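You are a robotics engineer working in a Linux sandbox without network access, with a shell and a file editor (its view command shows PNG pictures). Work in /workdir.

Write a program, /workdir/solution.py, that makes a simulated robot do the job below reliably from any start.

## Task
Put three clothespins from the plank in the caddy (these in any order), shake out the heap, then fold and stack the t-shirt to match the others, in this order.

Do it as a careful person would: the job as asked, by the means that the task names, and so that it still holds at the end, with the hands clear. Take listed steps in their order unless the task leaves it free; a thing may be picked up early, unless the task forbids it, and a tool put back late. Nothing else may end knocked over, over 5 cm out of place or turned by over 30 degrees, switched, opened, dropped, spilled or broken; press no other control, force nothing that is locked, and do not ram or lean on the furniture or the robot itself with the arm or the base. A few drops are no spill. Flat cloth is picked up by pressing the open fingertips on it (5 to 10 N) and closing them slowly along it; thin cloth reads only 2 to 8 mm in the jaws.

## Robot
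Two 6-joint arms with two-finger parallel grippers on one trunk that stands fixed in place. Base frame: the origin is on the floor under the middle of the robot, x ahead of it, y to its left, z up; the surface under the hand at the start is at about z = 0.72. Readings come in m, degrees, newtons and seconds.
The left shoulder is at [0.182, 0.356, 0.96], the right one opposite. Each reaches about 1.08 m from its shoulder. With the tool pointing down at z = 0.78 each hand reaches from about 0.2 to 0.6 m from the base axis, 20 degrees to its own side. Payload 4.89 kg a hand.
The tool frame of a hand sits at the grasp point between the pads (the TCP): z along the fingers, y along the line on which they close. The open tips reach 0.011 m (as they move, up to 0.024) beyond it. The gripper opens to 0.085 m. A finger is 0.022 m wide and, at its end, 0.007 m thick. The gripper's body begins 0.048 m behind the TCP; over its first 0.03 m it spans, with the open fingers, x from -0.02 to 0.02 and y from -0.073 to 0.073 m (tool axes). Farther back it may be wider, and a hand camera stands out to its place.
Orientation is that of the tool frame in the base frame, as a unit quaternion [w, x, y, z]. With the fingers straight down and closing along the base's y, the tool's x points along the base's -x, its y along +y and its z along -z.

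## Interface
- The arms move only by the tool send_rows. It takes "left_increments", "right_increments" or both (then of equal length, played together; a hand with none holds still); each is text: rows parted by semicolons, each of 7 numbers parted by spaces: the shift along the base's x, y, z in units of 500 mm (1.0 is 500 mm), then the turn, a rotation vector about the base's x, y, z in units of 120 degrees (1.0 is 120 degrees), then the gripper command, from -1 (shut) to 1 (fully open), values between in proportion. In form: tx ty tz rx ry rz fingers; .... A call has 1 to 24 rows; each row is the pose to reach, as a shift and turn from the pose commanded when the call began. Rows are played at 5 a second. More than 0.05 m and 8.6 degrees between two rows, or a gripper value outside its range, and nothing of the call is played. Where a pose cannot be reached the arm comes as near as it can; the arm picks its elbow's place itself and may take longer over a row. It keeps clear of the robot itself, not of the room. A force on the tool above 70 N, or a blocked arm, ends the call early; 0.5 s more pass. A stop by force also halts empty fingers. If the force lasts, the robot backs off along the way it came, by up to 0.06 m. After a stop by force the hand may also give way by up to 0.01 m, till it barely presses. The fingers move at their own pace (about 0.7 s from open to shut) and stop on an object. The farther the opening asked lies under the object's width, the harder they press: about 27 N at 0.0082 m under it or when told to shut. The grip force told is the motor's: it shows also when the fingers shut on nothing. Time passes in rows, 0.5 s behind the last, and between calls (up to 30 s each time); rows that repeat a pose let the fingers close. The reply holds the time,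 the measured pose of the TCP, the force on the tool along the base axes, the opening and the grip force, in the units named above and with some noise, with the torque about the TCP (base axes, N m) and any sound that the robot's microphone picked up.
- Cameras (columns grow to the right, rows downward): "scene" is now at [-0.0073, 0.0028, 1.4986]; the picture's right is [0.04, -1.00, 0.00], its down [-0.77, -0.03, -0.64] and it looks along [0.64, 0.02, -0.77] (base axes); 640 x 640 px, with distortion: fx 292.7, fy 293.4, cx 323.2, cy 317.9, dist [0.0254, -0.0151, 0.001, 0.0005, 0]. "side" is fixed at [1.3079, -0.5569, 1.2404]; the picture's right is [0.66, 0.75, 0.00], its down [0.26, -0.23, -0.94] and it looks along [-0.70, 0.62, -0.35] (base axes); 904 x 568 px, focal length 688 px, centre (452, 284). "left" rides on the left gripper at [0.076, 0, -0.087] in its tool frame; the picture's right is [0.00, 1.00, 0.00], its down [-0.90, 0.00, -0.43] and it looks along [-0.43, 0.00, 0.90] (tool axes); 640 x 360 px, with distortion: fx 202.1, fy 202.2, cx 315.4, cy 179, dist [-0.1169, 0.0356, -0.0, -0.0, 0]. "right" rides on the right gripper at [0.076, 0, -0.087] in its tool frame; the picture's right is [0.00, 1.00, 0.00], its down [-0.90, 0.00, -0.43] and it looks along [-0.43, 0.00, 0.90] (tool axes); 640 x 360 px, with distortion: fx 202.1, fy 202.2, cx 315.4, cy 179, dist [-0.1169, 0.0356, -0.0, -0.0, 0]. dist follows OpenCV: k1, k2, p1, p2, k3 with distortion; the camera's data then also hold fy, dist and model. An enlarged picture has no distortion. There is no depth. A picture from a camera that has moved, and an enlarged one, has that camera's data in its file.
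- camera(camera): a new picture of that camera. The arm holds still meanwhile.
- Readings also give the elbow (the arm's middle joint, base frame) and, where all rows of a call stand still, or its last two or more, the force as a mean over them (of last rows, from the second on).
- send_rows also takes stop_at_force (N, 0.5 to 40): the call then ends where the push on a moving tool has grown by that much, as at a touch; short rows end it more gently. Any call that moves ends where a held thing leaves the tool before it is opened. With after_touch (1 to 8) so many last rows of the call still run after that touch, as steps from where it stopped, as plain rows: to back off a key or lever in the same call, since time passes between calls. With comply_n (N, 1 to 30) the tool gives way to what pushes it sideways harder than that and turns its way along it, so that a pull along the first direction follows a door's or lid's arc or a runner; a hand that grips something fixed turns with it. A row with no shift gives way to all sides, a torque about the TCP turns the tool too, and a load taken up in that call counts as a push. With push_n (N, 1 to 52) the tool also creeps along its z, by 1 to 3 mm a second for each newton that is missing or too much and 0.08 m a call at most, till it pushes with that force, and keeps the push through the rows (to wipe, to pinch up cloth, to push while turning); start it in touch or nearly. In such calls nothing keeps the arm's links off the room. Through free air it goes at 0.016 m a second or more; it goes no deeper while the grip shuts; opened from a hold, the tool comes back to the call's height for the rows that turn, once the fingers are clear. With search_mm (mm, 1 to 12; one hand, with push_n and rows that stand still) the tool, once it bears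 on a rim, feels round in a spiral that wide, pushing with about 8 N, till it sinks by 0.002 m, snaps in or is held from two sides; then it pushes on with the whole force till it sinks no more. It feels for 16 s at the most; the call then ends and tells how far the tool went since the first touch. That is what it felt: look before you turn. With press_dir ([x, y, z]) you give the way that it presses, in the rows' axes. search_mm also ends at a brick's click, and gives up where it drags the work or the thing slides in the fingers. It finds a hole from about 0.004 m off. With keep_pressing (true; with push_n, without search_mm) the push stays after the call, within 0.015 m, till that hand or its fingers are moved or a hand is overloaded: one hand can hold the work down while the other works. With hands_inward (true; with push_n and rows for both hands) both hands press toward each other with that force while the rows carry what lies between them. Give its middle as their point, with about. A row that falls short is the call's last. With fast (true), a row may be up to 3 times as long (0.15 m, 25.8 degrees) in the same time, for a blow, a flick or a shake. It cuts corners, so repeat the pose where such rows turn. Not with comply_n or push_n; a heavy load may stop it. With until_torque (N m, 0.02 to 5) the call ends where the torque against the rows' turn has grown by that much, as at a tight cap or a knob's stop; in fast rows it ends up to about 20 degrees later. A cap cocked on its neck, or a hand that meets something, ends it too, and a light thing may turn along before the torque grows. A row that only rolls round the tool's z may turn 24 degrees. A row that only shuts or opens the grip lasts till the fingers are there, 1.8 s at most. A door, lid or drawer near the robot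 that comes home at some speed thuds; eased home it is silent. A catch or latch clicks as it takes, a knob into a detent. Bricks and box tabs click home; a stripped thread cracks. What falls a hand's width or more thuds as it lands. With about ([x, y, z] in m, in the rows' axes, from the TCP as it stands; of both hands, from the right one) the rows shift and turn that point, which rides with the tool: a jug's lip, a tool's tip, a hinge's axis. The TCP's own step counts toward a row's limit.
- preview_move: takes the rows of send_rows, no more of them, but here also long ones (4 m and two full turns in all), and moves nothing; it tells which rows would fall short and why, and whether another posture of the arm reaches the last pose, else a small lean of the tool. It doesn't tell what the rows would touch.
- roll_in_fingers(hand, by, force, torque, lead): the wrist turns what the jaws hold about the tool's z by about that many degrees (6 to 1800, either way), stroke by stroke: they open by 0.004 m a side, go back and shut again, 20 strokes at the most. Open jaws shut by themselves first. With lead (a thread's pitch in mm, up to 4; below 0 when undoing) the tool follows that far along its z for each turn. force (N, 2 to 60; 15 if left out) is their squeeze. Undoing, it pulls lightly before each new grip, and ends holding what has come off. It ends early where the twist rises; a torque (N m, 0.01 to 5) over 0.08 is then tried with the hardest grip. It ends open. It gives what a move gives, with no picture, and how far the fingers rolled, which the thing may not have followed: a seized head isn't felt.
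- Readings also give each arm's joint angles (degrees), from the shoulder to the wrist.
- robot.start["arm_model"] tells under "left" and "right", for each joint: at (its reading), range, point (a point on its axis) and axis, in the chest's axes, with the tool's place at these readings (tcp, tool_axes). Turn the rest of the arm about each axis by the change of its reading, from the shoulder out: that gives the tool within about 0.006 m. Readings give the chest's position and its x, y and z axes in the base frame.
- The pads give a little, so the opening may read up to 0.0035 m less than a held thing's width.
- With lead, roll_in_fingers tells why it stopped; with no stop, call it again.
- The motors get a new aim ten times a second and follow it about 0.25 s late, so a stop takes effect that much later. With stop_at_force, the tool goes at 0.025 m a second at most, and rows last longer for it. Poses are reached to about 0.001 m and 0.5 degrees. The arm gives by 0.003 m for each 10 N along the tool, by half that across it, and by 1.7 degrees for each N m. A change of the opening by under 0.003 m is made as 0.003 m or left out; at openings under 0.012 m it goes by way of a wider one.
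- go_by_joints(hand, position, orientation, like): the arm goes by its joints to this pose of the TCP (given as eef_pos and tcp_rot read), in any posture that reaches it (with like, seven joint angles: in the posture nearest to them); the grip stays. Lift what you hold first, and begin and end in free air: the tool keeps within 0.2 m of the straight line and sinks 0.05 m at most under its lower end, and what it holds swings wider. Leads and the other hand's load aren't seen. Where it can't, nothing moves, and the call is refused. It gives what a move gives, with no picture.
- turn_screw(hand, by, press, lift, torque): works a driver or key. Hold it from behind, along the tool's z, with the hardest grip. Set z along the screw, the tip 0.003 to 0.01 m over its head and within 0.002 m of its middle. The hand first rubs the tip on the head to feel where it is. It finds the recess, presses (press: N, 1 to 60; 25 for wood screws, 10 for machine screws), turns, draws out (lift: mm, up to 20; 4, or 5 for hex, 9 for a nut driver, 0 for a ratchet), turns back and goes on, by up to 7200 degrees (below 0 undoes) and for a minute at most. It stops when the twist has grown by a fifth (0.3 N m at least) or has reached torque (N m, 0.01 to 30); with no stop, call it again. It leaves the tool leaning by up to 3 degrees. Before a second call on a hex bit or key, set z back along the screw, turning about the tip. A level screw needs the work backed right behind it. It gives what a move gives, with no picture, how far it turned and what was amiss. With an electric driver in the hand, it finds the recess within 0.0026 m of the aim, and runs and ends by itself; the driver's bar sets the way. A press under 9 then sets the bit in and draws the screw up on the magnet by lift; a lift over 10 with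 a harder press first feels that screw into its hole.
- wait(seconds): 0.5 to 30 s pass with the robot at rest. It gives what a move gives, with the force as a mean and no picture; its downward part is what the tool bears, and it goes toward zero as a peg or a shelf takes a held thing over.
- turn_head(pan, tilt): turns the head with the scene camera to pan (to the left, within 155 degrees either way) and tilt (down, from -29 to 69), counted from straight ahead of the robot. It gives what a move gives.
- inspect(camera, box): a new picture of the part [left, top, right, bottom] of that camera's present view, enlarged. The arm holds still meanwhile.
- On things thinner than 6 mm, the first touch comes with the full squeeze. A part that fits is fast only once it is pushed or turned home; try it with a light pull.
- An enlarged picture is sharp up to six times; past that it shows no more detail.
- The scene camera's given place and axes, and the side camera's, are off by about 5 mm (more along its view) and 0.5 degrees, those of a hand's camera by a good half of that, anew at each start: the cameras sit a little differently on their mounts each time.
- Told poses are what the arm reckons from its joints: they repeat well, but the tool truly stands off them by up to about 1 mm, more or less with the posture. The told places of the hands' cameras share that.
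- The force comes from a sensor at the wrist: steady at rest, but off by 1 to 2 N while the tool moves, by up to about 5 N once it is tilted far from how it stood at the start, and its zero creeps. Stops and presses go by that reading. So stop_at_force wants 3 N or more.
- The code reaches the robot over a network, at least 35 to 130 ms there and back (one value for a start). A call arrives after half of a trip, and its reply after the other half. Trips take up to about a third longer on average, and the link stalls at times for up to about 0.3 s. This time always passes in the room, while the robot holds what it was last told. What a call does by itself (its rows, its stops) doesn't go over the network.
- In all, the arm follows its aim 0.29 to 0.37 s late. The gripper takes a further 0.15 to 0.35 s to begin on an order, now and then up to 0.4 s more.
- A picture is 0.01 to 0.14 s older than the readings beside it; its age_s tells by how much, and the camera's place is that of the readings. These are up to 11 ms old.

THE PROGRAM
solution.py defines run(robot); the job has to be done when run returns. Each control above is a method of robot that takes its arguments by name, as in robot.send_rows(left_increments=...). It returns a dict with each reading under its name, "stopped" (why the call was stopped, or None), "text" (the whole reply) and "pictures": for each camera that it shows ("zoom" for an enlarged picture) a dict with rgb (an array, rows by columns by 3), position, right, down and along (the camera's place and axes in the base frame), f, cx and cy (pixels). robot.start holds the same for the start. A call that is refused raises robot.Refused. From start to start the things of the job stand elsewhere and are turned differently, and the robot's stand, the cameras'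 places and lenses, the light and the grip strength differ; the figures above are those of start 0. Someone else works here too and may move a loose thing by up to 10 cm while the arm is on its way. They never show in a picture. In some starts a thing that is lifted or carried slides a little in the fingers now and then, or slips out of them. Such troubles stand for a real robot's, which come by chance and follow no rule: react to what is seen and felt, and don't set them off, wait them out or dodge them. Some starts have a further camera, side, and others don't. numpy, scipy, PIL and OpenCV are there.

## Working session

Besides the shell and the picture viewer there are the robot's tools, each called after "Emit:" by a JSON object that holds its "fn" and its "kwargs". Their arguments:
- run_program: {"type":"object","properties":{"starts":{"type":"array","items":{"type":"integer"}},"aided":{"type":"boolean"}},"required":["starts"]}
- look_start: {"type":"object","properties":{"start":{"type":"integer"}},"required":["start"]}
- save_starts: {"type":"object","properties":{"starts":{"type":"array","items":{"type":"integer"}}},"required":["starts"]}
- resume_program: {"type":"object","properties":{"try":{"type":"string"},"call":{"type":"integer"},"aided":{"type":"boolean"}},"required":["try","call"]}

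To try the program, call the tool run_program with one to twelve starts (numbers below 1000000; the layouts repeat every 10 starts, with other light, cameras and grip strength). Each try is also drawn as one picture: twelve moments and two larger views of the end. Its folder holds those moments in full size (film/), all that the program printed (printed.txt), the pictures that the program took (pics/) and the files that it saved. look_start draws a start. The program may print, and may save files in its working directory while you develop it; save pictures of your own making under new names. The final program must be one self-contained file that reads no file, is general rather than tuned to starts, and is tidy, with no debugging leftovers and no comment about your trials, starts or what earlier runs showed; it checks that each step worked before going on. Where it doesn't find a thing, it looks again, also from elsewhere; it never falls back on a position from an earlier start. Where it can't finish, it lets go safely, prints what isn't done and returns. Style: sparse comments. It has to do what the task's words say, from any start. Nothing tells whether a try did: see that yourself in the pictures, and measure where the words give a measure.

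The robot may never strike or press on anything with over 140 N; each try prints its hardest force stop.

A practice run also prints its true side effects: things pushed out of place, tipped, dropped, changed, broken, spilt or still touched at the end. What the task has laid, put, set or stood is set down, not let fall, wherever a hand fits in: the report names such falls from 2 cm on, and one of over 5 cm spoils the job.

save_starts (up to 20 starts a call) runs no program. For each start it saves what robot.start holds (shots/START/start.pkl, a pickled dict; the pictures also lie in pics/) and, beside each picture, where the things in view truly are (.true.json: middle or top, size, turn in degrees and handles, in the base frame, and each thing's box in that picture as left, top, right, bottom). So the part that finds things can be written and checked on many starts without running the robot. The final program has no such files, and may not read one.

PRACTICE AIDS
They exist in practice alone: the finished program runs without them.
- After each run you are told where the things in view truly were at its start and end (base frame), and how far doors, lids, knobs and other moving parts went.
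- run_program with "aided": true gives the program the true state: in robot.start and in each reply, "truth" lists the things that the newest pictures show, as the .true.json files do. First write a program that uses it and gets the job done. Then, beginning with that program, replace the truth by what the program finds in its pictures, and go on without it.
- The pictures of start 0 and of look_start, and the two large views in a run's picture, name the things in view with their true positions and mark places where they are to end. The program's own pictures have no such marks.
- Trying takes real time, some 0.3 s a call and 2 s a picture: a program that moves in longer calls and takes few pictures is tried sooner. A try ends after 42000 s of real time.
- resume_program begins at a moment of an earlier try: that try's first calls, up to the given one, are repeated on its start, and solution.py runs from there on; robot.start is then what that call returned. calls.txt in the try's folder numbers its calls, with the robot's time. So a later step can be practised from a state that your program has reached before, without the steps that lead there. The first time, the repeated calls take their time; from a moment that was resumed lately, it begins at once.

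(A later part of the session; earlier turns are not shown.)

View /workdir/v/m.jpg

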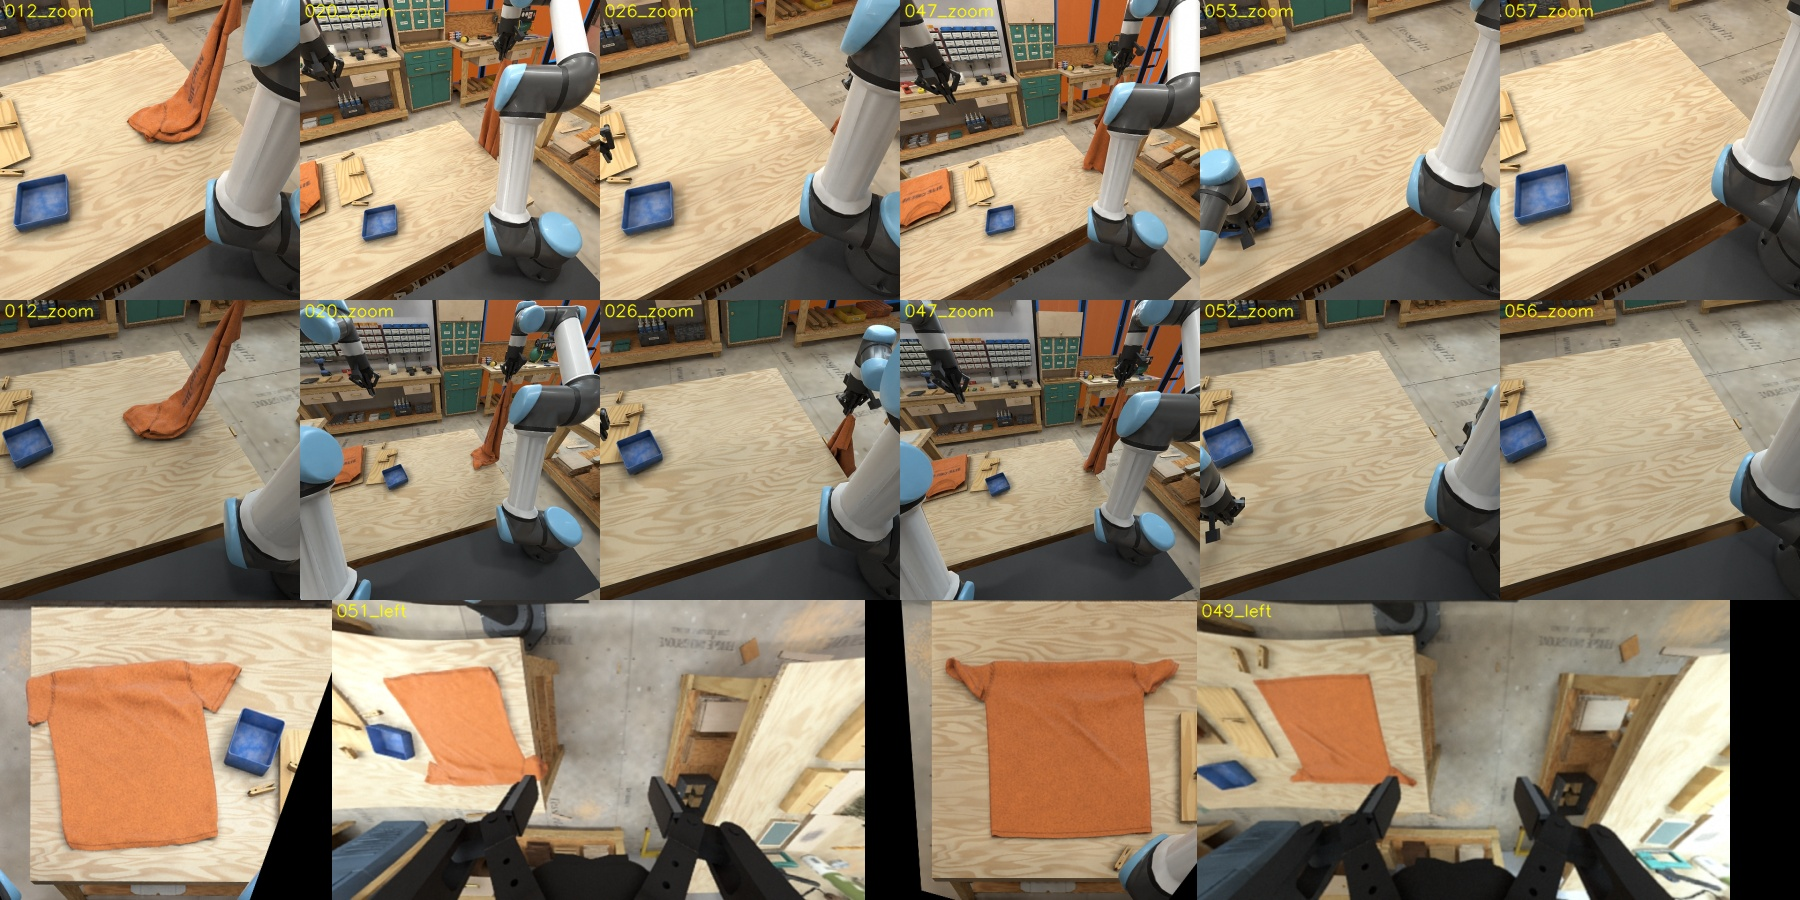

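```bash
cd /workdir; ls; cat base.py; cat lib.py; cat mock.py
```

```text
base.py
e1.py
e2.py
e3.py
lib.py
mk.sh
mock.py
mont.py
pics
runs
shots
solution.py
start0
v
import numpy as np, cv2, time, json
from scipy.spatial.transform import Rotation as Rot
H=('left','right'); OTHER={'left':'right','right':'left'}; SIDE={'left':1,'right':-1}
BASE={'left':np.array([0.06,0.42,0.96]),'right':np.array([0.06,-0.42,0.96])}
TZ=0.72
def log(*a):
    with open('log.txt','a') as f: print(*a,file=f)
def quat(q): return Rot.from_quat([q[1],q[2],q[3],q[0]])
DOWN=Rot.from_matrix(np.diag([-1.,1,-1]))
def down(yaw=0,pitch=0,roll=0):
    return Rot.from_euler('z',yaw,degrees=True)*Rot.from_euler('x',roll,degrees=True)*Rot.from_euler('y',-pitch,degrees=True)*DOWN
def unit(v): v=np.asarray(v,float); return v/np.maximum(np.linalg.norm(v,axis=-1,keepdims=True),1e-9)
def span(h,P,z):
    C=P-0.242*z-BASE[h]; rho=np.maximum(np.hypot(C[...,0],C[...,1]),0.135)
    phi=np.arctan2(C[...,1],C[...,0])+SIDE[h]*np.arcsin(0.134/rho)
    r=np.stack([np.cos(phi),np.sin(phi),0*phi],-1); n=np.stack([-r[...,1],r[...,0],0*phi],-1)
    W=C-0.1*unit(np.cross(z,n)); u=(W*r).sum(-1)
    return np.hypot(u,W[...,2])*np.sign(u+0.05)
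def lean(h,P,R,far=0.79):
    d=P[:,:2]-BASE[h][:2]; phi=np.arctan2(d[:,1],d[:,0])+SIDE[h]*np.arcsin(0.134/np.maximum(np.hypot(*d.T),0.2))
    ax=np.stack([np.sin(phi),-np.cos(phi),0*phi],-1); t=np.radians(np.arange(-40,111,1.0))
    z=R.apply([0,0,1.])[:,None]; k=ax[:,None]; c=np.cos(t)[None,:,None]; s=np.sin(t)[None,:,None]
    D=span(h,P[:,None],z*c+np.cross(k,z)*s+k*(k*z).sum(-1,keepdims=True)*(1-c))
    cost=np.abs(t)[None]+25*np.maximum(D-far,0)+300*np.maximum(D-0.812,0)+100*np.maximum(0.17-D,0)
    return Rot.from_rotvec(ax*t[cost.argmin(1)][:,None])*R
def tip(gap): return 0.024+0.05715*(np.sqrt(1-(gap/0.1143-0.094)**2)-1)
def G(gap): return float(np.clip(gap/0.0425-1,-1,1))
class Timed:
    def __init__(s,r): s.r=r; s.start=r.start; s.Refused=r.Refused; s.t=r.start.get('time_s',0); s.n=0
    def __getattr__(s,k):
        def f(**kw):
            t=time.time(); o=getattr(s.r,k)(**kw); s.n+=1
            T=o.get('time_s',s.t); log('   [%d %s wall %.0f sim %.1f->%.1f %s]'%(s.n,k,time.time()-t,s.t,T,time.strftime('%H:%M:%S'))); s.t=T
            return o
        return f
class Bot:
    def __init__(s,robot):
        s.r=Timed(robot); s.last=dict(robot.start)
        if 'time_s' not in s.last: s.last.update(s.r.wait(seconds=0.5))
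        s.p={};s.R={};s.B={}
        for h in H: s.sync(h); s.B[h]=s.R[h]
        s.g={h:(1.0 if s.last[h+'_finger_gap']>0.08 else -1.0 if s.last[h+'_gripper_force']>3 else G(s.last[h+'_finger_gap'])) for h in H}
    def sync(s,h):
        s.p[h]=np.array(s.last[h+'_eef_pos'],float); s.R[h]=quat(s.last[h+'_tcp_rot'])
    def play(s,tr,**kw):
        n=max(len(t) for t in tr.values())
        for i in range(0,n,24):
            a={}
            for h,t in tr.items():
                a[h+'_increments']='; '.join(' '.join('%.5f'%v for v in [*((p-s.p[h])/0.5),*((R*s.R[h].inv()).as_rotvec(degrees=True)/120),g]) for p,R,g in t[i:i+24])
            s.last=s.r.send_rows(**a,**kw)
            for h,t in tr.items():
                s.p[h],s.R[h],s.g[h]=t[i:i+24][-1]
                e=np.linalg.norm(s.p[h]-s.last[h+'_eef_pos'])
                if s.last['stopped'] or 'push_n' in kw or e>0.02:
                    if e>0.02 and not s.last['stopped'] and 'push_n' not in kw: log('short',h,s.p[h],s.last['text'])
                    s.sync(h)
            if s.last['stopped']:
                log('stopped:',s.last['stopped']); break
        return s.last
    def path(s,goals,step=0.045,turn=8,hold=0,raw=False,**kw):
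        hands=sorted({h for g in goals for h in g})
        cur={h:(s.p[h],s.B[h],s.g[h]) for h in hands}; tr={h:[] for h in hands}; prev={h:(s.p[h],s.R[h]) for h in hands}
        for g in goals:
            nx={}
            for h in hands:
                q=list(g.get(h,()))+[None]*3
                nx[h]=(cur[h][0] if q[0] is None else np.array(q[0],float),cur[h][1] if q[1] is None else q[1],cur[h][2] if q[2] is None else q[2])
            rv={h:(nx[h][1]*cur[h][1].inv()).as_rotvec(degrees=True) for h in hands}
            n=int(max(1,g.get('n',1) if 0 else 1,*[np.ceil(max(np.linalg.norm(nx[h][0]-cur[h][0])/step,np.linalg.norm(rv[h])/turn)-1e-6) for h in hands]))
            u=np.arange(1,n+1)[:,None]/n; seg={}
            for h in hands:
                P=cur[h][0]+u*(nx[h][0]-cur[h][0]); R=Rot.from_rotvec(rv[h]*u,degrees=True)*cur[h][1]
                seg[h]=(P,R if raw else lean(h,P,R),cur[h][2]+u[:,0]*(nx[h][2]-cur[h][2]))
            for k in range(n):
                dv={h:(seg[h][1][k]*prev[h][1].inv()).as_rotvec(degrees=True) for h in hands}
                m=int(max(1,*[np.ceil(np.linalg.norm(dv[h])/(25 if kw.get('fast') else 8.4)) for h in hands]))
                for h in hands:
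                    for j in range(1,m+1):
                        tr[h].append((prev[h][0]+j/m*(seg[h][0][k]-prev[h][0]),Rot.from_rotvec(dv[h]*j/m,degrees=True)*prev[h][1],seg[h][2][k]))
                    prev[h]=tr[h][-1][:2]
            cur=nx
        for h in hands: tr[h]+=[tr[h][-1]]*hold; s.B[h]=cur[h][1]
        return s.play(tr,**kw)
    def go(s,h,p=None,R=None,g=None,**kw): return s.path([{h:(p,R,g)}],**kw)
    def fast(s,goals,step=0.1,**kw): return s.path(goals,step=step,turn=20,fast=True,**kw)
    def rep(s,tag=''):
        L=s.last
        log(tag,'t=%.1f'%L['time_s'],*['%s p=%s F=%s gap=%.4f gf=%.0f'%(h[0],L[h+'_eef_pos'],L[h+'_force'],L[h+'_finger_gap'],L[h+'_gripper_force']) for h in H])
    def truth(s,name='orange t-shirt'):
        for t in s.last.get('truth',[]):
            if t['name']==name: log(t); return t
    def cam(s,*cs):
        for c in cs: s.last={**s.last,**s.r.camera(camera=c)}
        return s.last['pictures'][cs[-1]]
    def pinch_pose(s,h,xy,yaw,z=TZ,gap=0.05,tol=30):
        best=None
        for dy in np.arange(-tol,tol+1,10):
          for flip in (0,180):
            y=yaw+dy+flip; rel=(y-radial(h,xy)+180)%360-180
            if abs(rel)>135: continue
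            for pitch in (0,10,20,28,35,-10,-20,-28,-35):
                R=down(y,pitch); zz=R.apply([0,0,1.]); p=np.array([xy[0],xy[1],z+0.011*abs(np.sin(np.radians(pitch)))])-zz*0.024
                D=span(h,p,zz); c=abs(dy)*0.7+abs(pitch)+abs(rel)*0.05+2000*max(D-0.79,0)+1e5*max(D-0.812,0)+2000*max(0.17-D,0)
                if best is None or c<best[0]: best=(c,p,R,D)
        log('pinch pose',h,np.round(xy,3),round(best[0]),round(float(best[3]),3))
        return best[1],best[2]
    def pinch(s,jobs,gap=0.05,press=0.001,z=TZ,tol=30,up=0.07,via=None):
        P={h:s.pinch_pose(h,xy,yaw,z,gap,tol) for h,(xy,yaw) in jobs.items()}
        at=lambda h,w,dz: P[h][0]+P[h][1].apply([0,0,1.])*(0.024-tip(w))+[0,0,dz]
        s.fast((via or [])+[{h:(at(h,gap,up),P[h][1],G(gap)) for h in P}])
        goals=[{h:(at(h,gap,dz),) for h in P} for dz in (up-0.04,0.012,0.003,-press,-press)]
        goals+=[{h:(at(h,w,-press),None,G(w)) for h in P} for w in np.linspace(gap,0,6)[1:]]
        s.path(goals,raw=True,hold=2); s.rep('pinched')
def proj(c,P):
    P=np.asarray(P,float); d=P-np.asarray(c['position'])
    x=d@np.asarray(c['right']); y=d@np.asarray(c['down']); z=d@np.asarray(c['along'])
    z=np.where(z<1e-3,1e-3,z); x=x/z;y=y/z
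    if c.get('dist') is not None:
        k1,k2,p1,p2,k3=c['dist']; r2=np.minimum(x*x+y*y,9)
        s=1+k1*r2+k2*r2**2+k3*r2**3
        x,y=x*s+2*p1*x*y+p2*(r2+2*x*x), y*s+p1*(r2+2*y*y)+2*p2*x*y
    return np.stack([c['f']*x+c['cx'],c.get('fy',c['f'])*y+c['cy']],-1)
def zoom(b,cam,c,pts,m=5):
    uv=proj(c,np.array(pts)); h,w=c['rgb'].shape[:2]
    lo=np.clip(uv.min(0)-m,0,[w-20,h-20]); hi=np.clip(uv.max(0)+m,20,[w,h])
    o=b.r.inspect(camera=cam,box=[int(lo[0]),int(lo[1]),int(hi[0]),int(hi[1])]); b.last={**b.last,**o}
    return o['pictures']['zoom']
def radial(h,p):
    d=np.array(p[:2])-BASE[h][:2]; return np.degrees(np.arctan2(d[1],d[0]))
def ang(d): return float(np.degrees(np.arctan2(d[1],d[0])))
# heap centre -> near edge, far edge, table end, nearest obstacle
LAY={0:((.668,-.204),.31,1.14,-.39,.17),1:((.589,-.317),.21,1.04,-.5,.15),2:((.626,-.714),.25,1.07,-.86,-.105),3:((.785,.112),.255,1.08,.31,-.275),
4:((.687,-.353),.3,1.13,-.5,.105),5:((.586,-.268),.3,1.13,-.46,.205),6:((.784,.017),.26,1.09,.2,-.54),7:((.627,-.486),.26,1.08,-.65,-.02),8:((.693,-.237),.31,1.13,-.39,.33),9:((.596,-.39),.22,1.04,-.5,.13)}
def layout(c): return min(LAY,key=lambda k:np.hypot(*(np.array(LAY[k][0])-c[:2])))
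import numpy as np, cv2, json, pickle
def proj(c,P):
    P=np.asarray(P,float); d=P-np.asarray(c['position'])
    x=d@np.asarray(c['right']); y=d@np.asarray(c['down']); z=d@np.asarray(c['along'])
    z=np.where(z<1e-3,1e-3,z); x=x/z;y=y/z
    if c.get('dist') is not None:
        k1,k2,p1,p2,k3=c['dist']; r2=np.minimum(x*x+y*y,9)
        s=1+k1*r2+k2*r2**2+k3*r2**3
        x,y=x*s+2*p1*x*y+p2*(r2+2*x*x), y*s+p1*(r2+2*y*y)+2*p2*x*y
    return np.stack([c['f']*x+c['cx'],c.get('fy',c['f'])*y+c['cy']],-1)
def ortho(c,z=0.72,x0=0.1,x1=1.3,y0=-1.2,y1=1.0,res=0.0025):
    xs=np.arange(x1,x0,-res); ys=np.arange(y1,y0,-res)
    X,Y=np.meshgrid(xs,ys,indexing='ij')
    uv=proj(c,np.stack([X,Y,np.full_like(X,z)],-1)).astype(np.float32)
    return cv2.remap(c['rgb'],uv[...,0],uv[...,1],cv2.INTER_CUBIC)
def loadpic(p):
    c=json.load(open(p[:-4]+'.json')); c['rgb']=cv2.imread(p)[...,::-1].copy(); return c
def grid(im,x1=1.3,y1=1.0,res=0.0025):
    im=im.copy()
    for x in np.arange(0.2,1.31,0.2):
        r=int((x1-x)/res); cv2.line(im,(0,r),(im.shape[1],r),(0,255,255),1); cv2.putText(im,'%.1f'%x,(0,r),0,.4,(255,255,255))
    for y in np.arange(-1.2,1.01,0.2):
        r=int((y1-y)/res); cv2.line(im,(r,0),(r,im.shape[0]),(0,255,255),1); cv2.putText(im,'%.1f'%y,(r,12),0,.4,(255,255,255))
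    return im
import pickle,json,sys,numpy as np,runpy
from scipy.spatial.transform import Rotation as Rot
from base import span,quat
class Mock:
    class Refused(Exception): pass
    def __init__(s,n):
        s.start=pickle.load(open(f'shots/{n}/start.pkl','rb')); s.start['truth']=json.load(open(f'shots/{n}/pics/000_scene.true.json'))['things']; s.st=dict(s.start); s.bad=0
    def send_rows(s,**kw):
        for h in('left','right'):
            if h+'_increments' in kw:
                rows=np.array([[float(v) for v in r.split()] for r in kw[h+'_increments'].split(';')]); assert len(rows)<=24
                p0=np.array(s.st[h+'_eef_pos']);R0=quat(s.st[h+'_tcp_rot']);pp,RR=p0,R0;k=3 if kw.get('fast') else 1
                for r in rows:
                    p=p0+r[:3]*.5;R=Rot.from_rotvec(r[3:6]*120,degrees=True)*R0
                    assert np.linalg.norm(p-pp)<=.05*k and np.degrees((R*RR.inv()).magnitude())<=8.6*k,(p,pp,np.degrees((R*RR.inv()).magnitude())); pp,RR=p,R
                    D=span(h,p,R.apply([0,0,1.]))
                    if not .13<D<.817: print('  unreachable',h,p.round(2),D.round(3))
                q=R.as_quat(); s.st[h+'_eef_pos']=list(p); s.st[h+'_tcp_rot']=[q[3],*q[:3]]
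        s.st['time_s']+=len(rows)*.2+.7
        return dict(s.st)
    def camera(s,camera): return {'pictures':s.start['pictures'],'truth':s.start['truth']}
    def inspect(s,camera,box): return {'pictures':{'zoom':s.start['pictures'][camera]},'truth':s.start['truth']}
    def __getattr__(s,k): return lambda **kw: dict(s.st)
if __name__=='__main__':
    for n in sys.argv[1:]: print('start',n); runpy.run_path('solution.py')['run'](Mock(n))
```

```bash
cd /workdir; cat e3.py; ls runs; ls shots/0 shots/0/pics; cat shots/0/pics/000_scene.true.json | head -150
```

```text
def run(robot):
    b=Bot(robot)
    t=b.truth(); c=np.array(t['centre']); s=np.array(t['own_corners'][2])
    k=layout(c); _,xn,xf,ye,yo=LAY[k]
    h='right' if ye<0 else 'left'; o=OTHER[h]; sg=SIDE[h]
    yc=yo+sg*0.3
    if abs(ye-yo)>0.7: yc=yo+sg*0.36
    def snap(tag,z=1.3):
        sc=b.cam('scene'); log(tag); t=b.truth()
        zoom(b,'scene',sc,[[x,y,zz] for x in (xn+.05,1.0) for y in (yc-.4,yc+.4) for zz in (TZ,z)]); return t
    b.r.turn_head(pan=ang([0.65,yc]),tilt=42.)
    b.fast([{o:([0.4,-sg*0.62,1.05],)}])
    b.pinch({h:(s[:2],ang((s-c)[:2]))},gap=0.07,up=0.16)
    top=np.array([0.62,yc+sg*0.02,1.58])
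    b.fast([{h:([s[0],s[1],1.0],)},{h:(top,down(radial(h,top),50))}])
    b.fast([{h:(top+[0,0,dz],)} for dz in (-.07,0,-.07,0)],hold=2); b.rep('shaken')
    b.path([{h:(top+[0,0,-.09],)},{h:(top+[0,sg*.28,-.36],down(0,20))}],step=0.07,turn=15,fast=True)
    t=snap('tip laid',0.8); A=np.array(t['own_corners'][0])
    b.pinch({o:(A[:2]+[0,sg*0.02],90)},tol=60)
    def pair(x,w,z,Ro=None,y=yc): return {h:([x,y+sg*w/2,z],Ro),o:([x,y-sg*w/2,z],Ro)}
    b.fast([{o:(b.p[o]+[0,0,0.15],)},pair(0.72,0.72,1.28,down(0))],hold=1); b.rep('diag')
    b.fast([pair(0.72,0.72,z) for z in (1.36,1.28,1.36,1.28)],hold=2); b.rep('diag shaken')
    snap('diag')
    b.fast([pair(0.75,0.72,1.2),pair(0.47,0.72,0.93),{o:([0.42,yc-sg*0.15,0.78],)}],step=0.07)
    b.go(o,g=G(0.06),hold=1)
    b.fast([{o:(b.p[o]+[0,0,.12],)},{o:([0.5,yc-sg*0.45,1.0],)}])
    t=snap('diag laid',0.9); D=np.array(t['own_corners'][3])
    d=unit((np.array(t['centre'])-D)[:2])
    b.pinch({o:(D[:2]+0.02*d,ang(d))},tol=60)
    x0=xn+0.62 if h=='right' else xn+0.2
    b.fast([{o:(b.p[o]+[0,0,0.15],)},pair(0.62,0.56,1.36,down(0))],hold=1); b.rep('BD')
    b.fast([pair(0.62,0.6,z) for z in (1.44,1.34,1.44,1.34)],hold=2)
    for w in np.arange(0.6,0.76,0.015):
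        b.path([pair(0.62,w,1.34)],hold=2); b.rep('w=%.3f'%w)
        f=(b.last['right_force'][1]-b.last['left_force'][1])/2
        if w==0.6: f0=f
        if f-f0>3: break
    snap('BD',1.4)
    if h=='right': pts=[pair(xn+.7,w,1.33),pair(xn+.68,w,1.27),pair(xn+.13,w,0.76)]
    else: pts=[pair(xn+.04,w,1.33),pair(xn+.06,w,1.27),pair(xn+.6,w,0.76)]
    b.fast(pts[:1],hold=2); b.path(pts[1:]); b.rep('laid')
    snap('held flat',0.8)
    b.path([{q:(None,None,G(0.05)) for q in H}],hold=1)
    b.fast([{q:(b.p[q]+[0,0,.1],) for q in H},{q:([0.45,SIDE[q]*0.25+yc+SIDE[q]*0.3,1.3],None,1) for q in H}])
    snap('flat',0.73); b.cam('left','right')
    print(b.last['time_s'])
002_start0
003_start0
004_start0
004_start1
004_start3
004_start7
005_start0
005_start1
005_start2
005_start3
005_start4
005_start5
005_start6
005_start7
005_start8
005_start9
shots/0:
pics
start.pkl

shots/0/pics:
000_left.json
000_left.png
000_left.true.json
000_right.json
000_right.png
000_right.true.json
000_scene.json
000_scene.png
000_scene.true.json
000_side.json
000_side.png
000_side.true.json
{"time_s": 0.0, "things": [{"name": "clothespin", "centre": [0.734, 0.301, 0.728], "size": [0.08, 0.018, 0.016], "yaw": -76.0, "tilt": 0, "foot_top_z": [0.72, 0.736], "box": [235, 290, 258, 299]}, {"name": "peg tub", "top": [0.521, 0.262, 0.724], "size": [0.124, 0.134], "yaw": -140.0}, {"name": "clothespin", "centre": [0.834, 0.469, 0.742], "size": [0.08, 0.018, 0.016], "yaw": -104.0, "tilt": 0, "foot_top_z": [0.734, 0.75], "box": [197, 267, 217, 277]}, {"name": "clothespin", "centre": [0.934, 0.444, 0.742], "size": [0.08, 0.018, 0.016], "yaw": 33.0, "tilt": 0, "foot_top_z": [0.734, 0.75], "box": [216, 249, 227, 263]}, {"name": "orange t-shirt", "centre": [0.668, -0.204, 0.764], "corners": [[0.64, -0.298, 0.782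], [0.779, -0.234, 0.723], [0.67, -0.043, 0.727], [0.551, -0.144, 0.722]], "top_z": 0.865, "own_corners": [[0.751, -0.159, 0.724], [0.666, -0.226, 0.722], [0.692, -0.054, 0.732], [0.755, -0.232, 0.721]], "lies_open": 0.12, "neck": [0.554, -0.218, 0.724], "box": [341, 273, 421, 342]}]}
```

View /workdir/start0/pics/000_side.png

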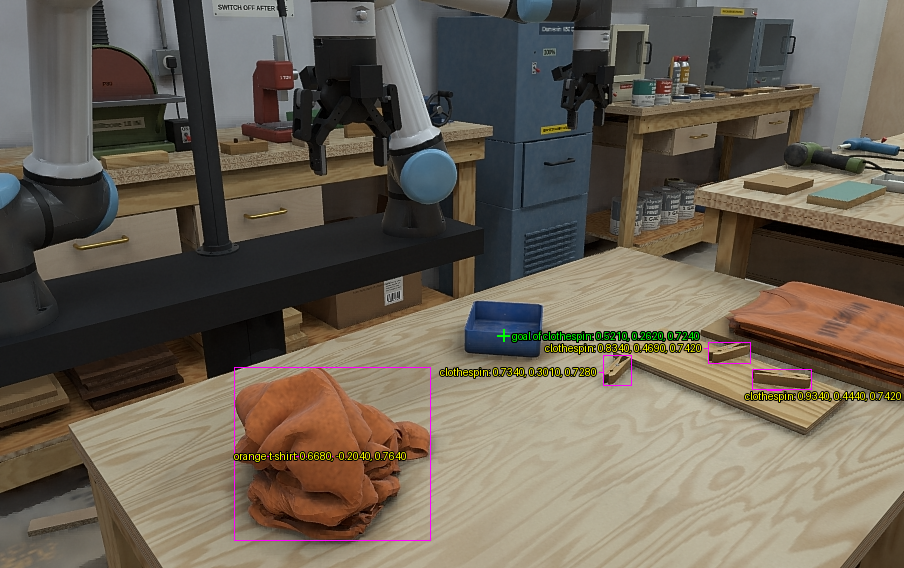

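```bash
cd /workdir; ls runs/005_start3/pics runs/005_start2/pics v; cat runs/005_start3/log.txt | cut -c1-400
```

```text
runs/005_start2/pics:
000_left.json
000_left.png
000_right.json
000_right.png
000_scene.json
000_scene.png
000_side.json
000_side.png
011_scene.json
011_scene.png
012_zoom.json
012_zoom.png
018_scene.json
018_scene.png
019_zoom.json
019_zoom.png
024_scene.json
024_scene.png
025_zoom.json
025_zoom.png
040_scene.json
040_scene.png
041_zoom.json
041_zoom.png
046_scene.json
046_scene.png
047_zoom.json
047_zoom.png
050_scene.json
050_scene.png
051_zoom.json
051_zoom.png
052_left.json
052_left.png
053_right.json
053_right.png

runs/005_start3/pics:
000_left.json
000_left.png
000_right.json
000_right.png
000_scene.json
000_scene.png
000_side.json
000_side.png
010_scene.json
010_scene.png
011_zoom.json
011_zoom.png
017_scene.json
017_scene.png
018_zoom.json
018_zoom.png
023_scene.json
023_scene.png
024_zoom.json
024_zoom.png
039_scene.json
039_scene.png
040_zoom.json
040_zoom.png
044_scene.json
044_scene.png
045_zoom.json
045_zoom.png
049_scene.json
049_scene.png
050_zoom.json
050_zoom.png
051_left.json
051_left.png
052_right.json
052_right.png

v:
m.jpg
m_a.png
m_b.png
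o.png
{'name': 'orange t-shirt', 'centre': [0.785, 0.112, 0.764], 'corners': [[0.824, 0.203, 0.782], [0.678, 0.155, 0.723], [0.765, -0.047, 0.727], [0.91, 0.074, 0.729]], 'top_z': 0.864, 'own_corners': [[0.697, 0.078, 0.724], [0.789, 0.134, 0.722], [0.744, -0.034, 0.732], [0.702, 0.15, 0.721]], 'lies_open': 0.12, 'neck': [0.9, 0.113, 0.724]}
   [1 turn_head wall 2 sim 0.0->1.3 02:05:43]
   [2 send_rows wall 3 sim 1.3->2.6 02:05:46]
pinch pose left [ 0.744 -0.034] 4 0.71
   [3 send_rows wall 4 sim 2.6->4.7 02:05:50]
   [4 send_rows wall 386 sim 4.7->13.6 02:12:16]
pinched t=13.6 l p=[0.7456, -0.0346, 0.746] F=[1.7, 0.0, 5.9] gap=0.0052 gf=5 r p=[0.3997, -0.6198, 1.0496] F=[0.0, 1.0, 0.6] gap=0.0851 gf=0
   [5 send_rows wall 108 sim 13.6->16.2 02:14:04]
   [6 send_rows wall 57 sim 16.2->18.2 02:15:01]
shaken t=18.2 l p=[0.6198, 0.0451, 1.5798] F=[-0.7, 1.0, 0.7] gap=0.0040 gf=2 r p=[0.3997, -0.6199, 1.0495] F=[1.0, 1.0, -0.1] gap=0.0851 gf=0
   [7 send_rows wall 77 sim 18.2->20.5 02:16:17]
   [8 camera wall 7 sim 20.5->20.5 02:16:25]
tip laid
{'name': 'orange t-shirt', 'centre': [0.622, 0.208, 0.841], 'corners': [[0.678, 0.297, 0.868], [0.545, 0.257, 0.826], [0.588, 0.014, 0.756], [0.72, 0.02, 0.722]], 'top_z': 1.213, 'own_corners': [[0.608, 0.066, 0.721], [0.669, 0.134, 0.754], [0.623, 0.324, 1.206], [0.72, 0.038, 0.741]], 'lies_open': 0.16, 'neck': [0.55, 0.24, 0.863]}
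   [9 inspect wall 7 sim 20.5->20.5 02:16:32]
pinch pose right [0.608 0.086] 2 0.634
   [10 send_rows wall 81 sim 20.5->23.2 02:17:53]
   [11 send_rows wall 267 sim 23.2->28.1 02:22:20]
pinched t=28.1 l p=[0.6191, 0.3255, 1.2202] F=[-0.8, -0.2, 0.3] gap=0.0040 gf=3 r p=[0.6086, 0.0873, 0.751] F=[-3.1, 2.0, 19.5] gap=0.0160 gf=17
   [12 send_rows wall 155 sim 28.1->30.7 02:24:55]
diag t=30.7 l p=[0.721, 0.3798, 1.2795] F=[0.3, -15.2, -0.5] gap=0.0076 gf=10 r p=[0.7199, -0.3299, 1.2786] F=[0.0, 15.8, -0.8] gap=0.0121 gf=20
   [13 send_rows wall 100 sim 30.7->32.6 02:26:35]
diag shaken t=32.6 l p=[0.7199, 0.3803, 1.2803] F=[0.5, -14.9, -0.6] gap=0.0076 gf=9 r p=[0.7199, -0.3299, 1.2799] F=[0.9, 16.8, -0.7] gap=0.0115 gf=19
   [14 camera wall 7 sim 32.6->32.6 02:26:42]
diag
{'name': 'orange t-shirt', 'centre': [0.712, -0.072, 1.192], 'corners': [[0.706, 0.378, 1.265], [0.668, -0.387, 1.253], [0.702, -0.391, 1.236], [0.725, 0.383, 1.265]], 'top_z': 1.299, 'own_corners': [[0.698, -0.328, 1.235], [0.666, -0.169, 1.079], [0.716, 0.378, 1.266], [0.706, -0.267, 0.978]], 'lies_open': 0.14, 'neck': [0.702, 0.095, 1.04]}
   [15 inspect wall 8 sim 32.6->32.6 02:26:50]
   [16 send_rows wall 242 sim 32.6->36.0 02:30:52]
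   [17 send_rows wall 162 sim 36.0->38.0 02:33:33]
   [18 send_rows wall 86 sim 38.0->39.9 02:34:59]
   [19 camera wall 7 sim 39.9->39.9 02:35:06]
diag laid
{'name': 'orange t-shirt', 'centre': [0.447, 0.052, 0.755], 'corners': [[0.455, 0.385, 0.916], [0.357, -0.188, 0.725], [0.498, -0.197, 0.73], [0.475, 0.385, 0.902]], 'top_z': 0.925, 'own_corners': [[0.401, -0.127, 0.73], [0.4, -0.062, 0.722], [0.465, 0.384, 0.917], [0.5, -0.172, 0.721]], 'lies_open': 0.21, 'neck': [0.519, 0.161, 0.722]}
   [20 inspect wall 8 sim 39.9->39.9 02:35:14]
pinch pose right [ 0.495 -0.153] 4 0.394
   [21 send_rows wall 92 sim 39.9->42.3 02:36:46]
   [22 send_rows wall 252 sim 42.3->47.2 02:40:58]
pinched t=47.2 l p=[0.4697, 0.3851, 0.9303] F=[0.1, -0.6, -0.1] gap=0.0036 gf=2 r p=[0.4955, -0.1522, 0.7467] F=[0.2, 0.5, 5.3] gap=0.0040 gf=20
   [23 send_rows wall 164 sim 47.2->50.0 02:43:42]
BD t=50.0 l p=[0.6204, 0.3051, 1.3607] F=[0.4, -0.2, -0.7] gap=0.0036 gf=2 r p=[0.6201, -0.255, 1.3596] F=[0.3, 1.1, -1.2] gap=0.0036 gf=20
   [24 send_rows wall 88 sim 50.0->52.1 02:45:09]
   [25 send_rows wall 52 sim 52.1->53.5 02:46:01]
w=0.600 t=53.5 l p=[0.6199, 0.325, 1.3399] F=[-0.2, -0.8, -0.7] gap=0.0036 gf=2 r p=[0.6201, -0.2749, 1.3398] F=[0.4, 0.7, -0.7] gap=0.0040 gf=20
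   [26 send_rows wall 48 sim 53.5->54.8 02:46:50]
w=0.615 t=54.8 l p=[0.6196, 0.3325, 1.3398] F=[-0.1, -1.2, -0.2] gap=0.0036 gf=2 r p=[0.6204, -0.2823, 1.3395] F=[-0.2, 1.7, -0.9] gap=0.0040 gf=19
   [27 send_rows wall 45 sim 54.8->56.1 02:47:35]
w=0.630 t=56.1 l p=[0.6204, 0.3398, 1.3398] F=[-0.8, -1.1, -0.4] gap=0.0036 gf=3 r p=[0.6198, -0.2903, 1.3397] F=[0.3, 1.9, -0.5] gap=0.0040 gf=20
   [28 send_rows wall 46 sim 56.1->57.5 02:48:21]
w=0.645 t=57.5 l p=[0.6199, 0.3469, 1.3402] F=[-0.1, -1.4, -0.5] gap=0.0036 gf=2 r p=[0.62, -0.2972, 1.3397] F=[0.1, 1.9, -0.9] gap=0.0040 gf=20
   [29 send_rows wall 48 sim 57.5->58.8 02:49:09]
w=0.660 t=58.8 l p=[0.6196, 0.3542, 1.3396] F=[0.1, -2.2, -0.1] gap=0.0040 gf=2 r p=[0.6203, -0.3046, 1.3397] F=[0.9, 2.5, 0.0] gap=0.0040 gf=19
   [30 send_rows wall 47 sim 58.8->60.2 02:49:56]
w=0.675 t=60.2 l p=[0.6198, 0.3624, 1.34] F=[0.1, -3.3, -0.6] gap=0.0040 gf=3 r p=[0.62, -0.3122, 1.3394] F=[0.1, 3.4, -1.1] gap=0.0040 gf=20
   [31 send_rows wall 43 sim 60.2->61.5 02:50:39]
w=0.690 t=61.5 l p=[0.6196, 0.3691, 1.3398] F=[0.1, -3.8, -0.7] gap=0.0040 gf=3 r p=[0.6201, -0.3187, 1.3398] F=[0.6, 4.6, -0.3] gap=0.0040 gf=20
   [32 camera wall 5 sim 61.5->61.5 02:50:44]
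BD
{'name': 'orange t-shirt', 'centre': [0.619, 0.003, 1.144], 'corners': [[0.625, 0.368, 1.313], [0.603, 0.37, 1.323], [0.577, -0.323, 1.324], [0.648, -0.317, 1.326]], 'top_z': 1.333, 'own_corners': [[0.635, -0.229, 0.818], [0.593, 0.207, 0.804], [0.614, 0.368, 1.326], [0.602, -0.32, 1.314]], 'lies_open': 0.13, 'neck': [0.661, 0.013, 1.225]}
   [33 inspect wall 7 sim 61.5->61.5 02:50:51]
   [34 send_rows wall 62 sim 61.5->63.7 02:51:53]
   [35 send_rows wall 166 sim 63.7->68.3 02:54:38]
laid t=68.3 l p=[0.8546, 0.3695, 0.7621] F=[-0.4, -3.0, 0.0] gap=0.0043 gf=3 r p=[0.8536, -0.3197, 0.761] F=[-0.3, 3.8, -0.1] gap=0.0040 gf=20
   [36 camera wall 8 sim 68.3->68.3 02:54:46]
held flat
{'name': 'orange t-shirt', 'centre': [0.694, -0.003, 0.729], 'corners': [[0.858, 0.37, 0.747], [0.352, 0.18, 0.726], [0.379, -0.255, 0.732], [0.882, -0.318, 0.746]], 'top_z': 0.756, 'own_corners': [[0.38, -0.245, 0.726], [0.352, 0.18, 0.726], [0.849, 0.369, 0.748], [0.836, -0.321, 0.735]], 'lies_open': 0.78, 'neck': [0.81, 0.012, 0.724]}
   [37 inspect wall 7 sim 68.3->68.3 02:54:53]
   [38 send_rows wall 74 sim 68.3->70.7 02:56:07]
   [39 send_rows wall 38 sim 70.7->73.9 02:56:45]
   [40 camera wall 3 sim 73.9->73.9 02:56:48]
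flat
{'name': 'orange t-shirt', 'centre': [0.694, 0.01, 0.724], 'corners': [[0.859, 0.327, 0.686], [0.349, 0.177, 0.738], [0.389, -0.258, 0.73], [0.885, -0.33, 0.731]], 'top_z': 0.752, 'own_corners': [[0.389, -0.247, 0.725], [0.351, 0.18, 0.726], [0.836, 0.331, 0.656], [0.887, -0.303, 0.721]], 'lies_open': 0.78, 'neck': [0.8, 0.037, 0.723]}
   [41 inspect wall 1 sim 73.9->73.9 02:56:49]
   [42 camera wall 1 sim 73.9->73.9 02:56:50]
   [43 camera wall 1 sim 73.9->73.9 02:56:52]
```

```bash
cd /workdir; python3 mont.py 4 400 runs/005_start3/pics/{011,018,024,040,045,050}_zoom.png runs/005_start3/pics/05{1_left,2_right}.png runs/005_start2/pics/{012,019,025,041,047,051}_zoom.png runs/005_start2/pics/05{2_left,3_right}.png; cat mont.py
```

```text
import sys,cv2,numpy as np
def mont(files,out,cols=3,h=420):
    ims=[]
    for f in files:
        im=cv2.imread(f) if isinstance(f,str) else f
        im=cv2.resize(im,(int(im.shape[1]*h/im.shape[0]),h),interpolation=cv2.INTER_AREA)
        if isinstance(f,str): cv2.putText(im,f.split('/')[-1][:-4],(4,16),0,.55,(0,255,255),1,cv2.LINE_AA)
        ims.append(im)
    rows=[np.hstack(ims[i:i+cols]) for i in range(0,len(ims),cols)]
    W=max(r.shape[1] for r in rows)
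    cv2.imwrite(out,np.vstack([np.pad(r,((0,0),(0,W-r.shape[1]),(0,0))) for r in rows]))
if __name__=='__main__':
    mont(sys.argv[3:],'v/m.jpg',int(sys.argv[1]),int(sys.argv[2]))
```

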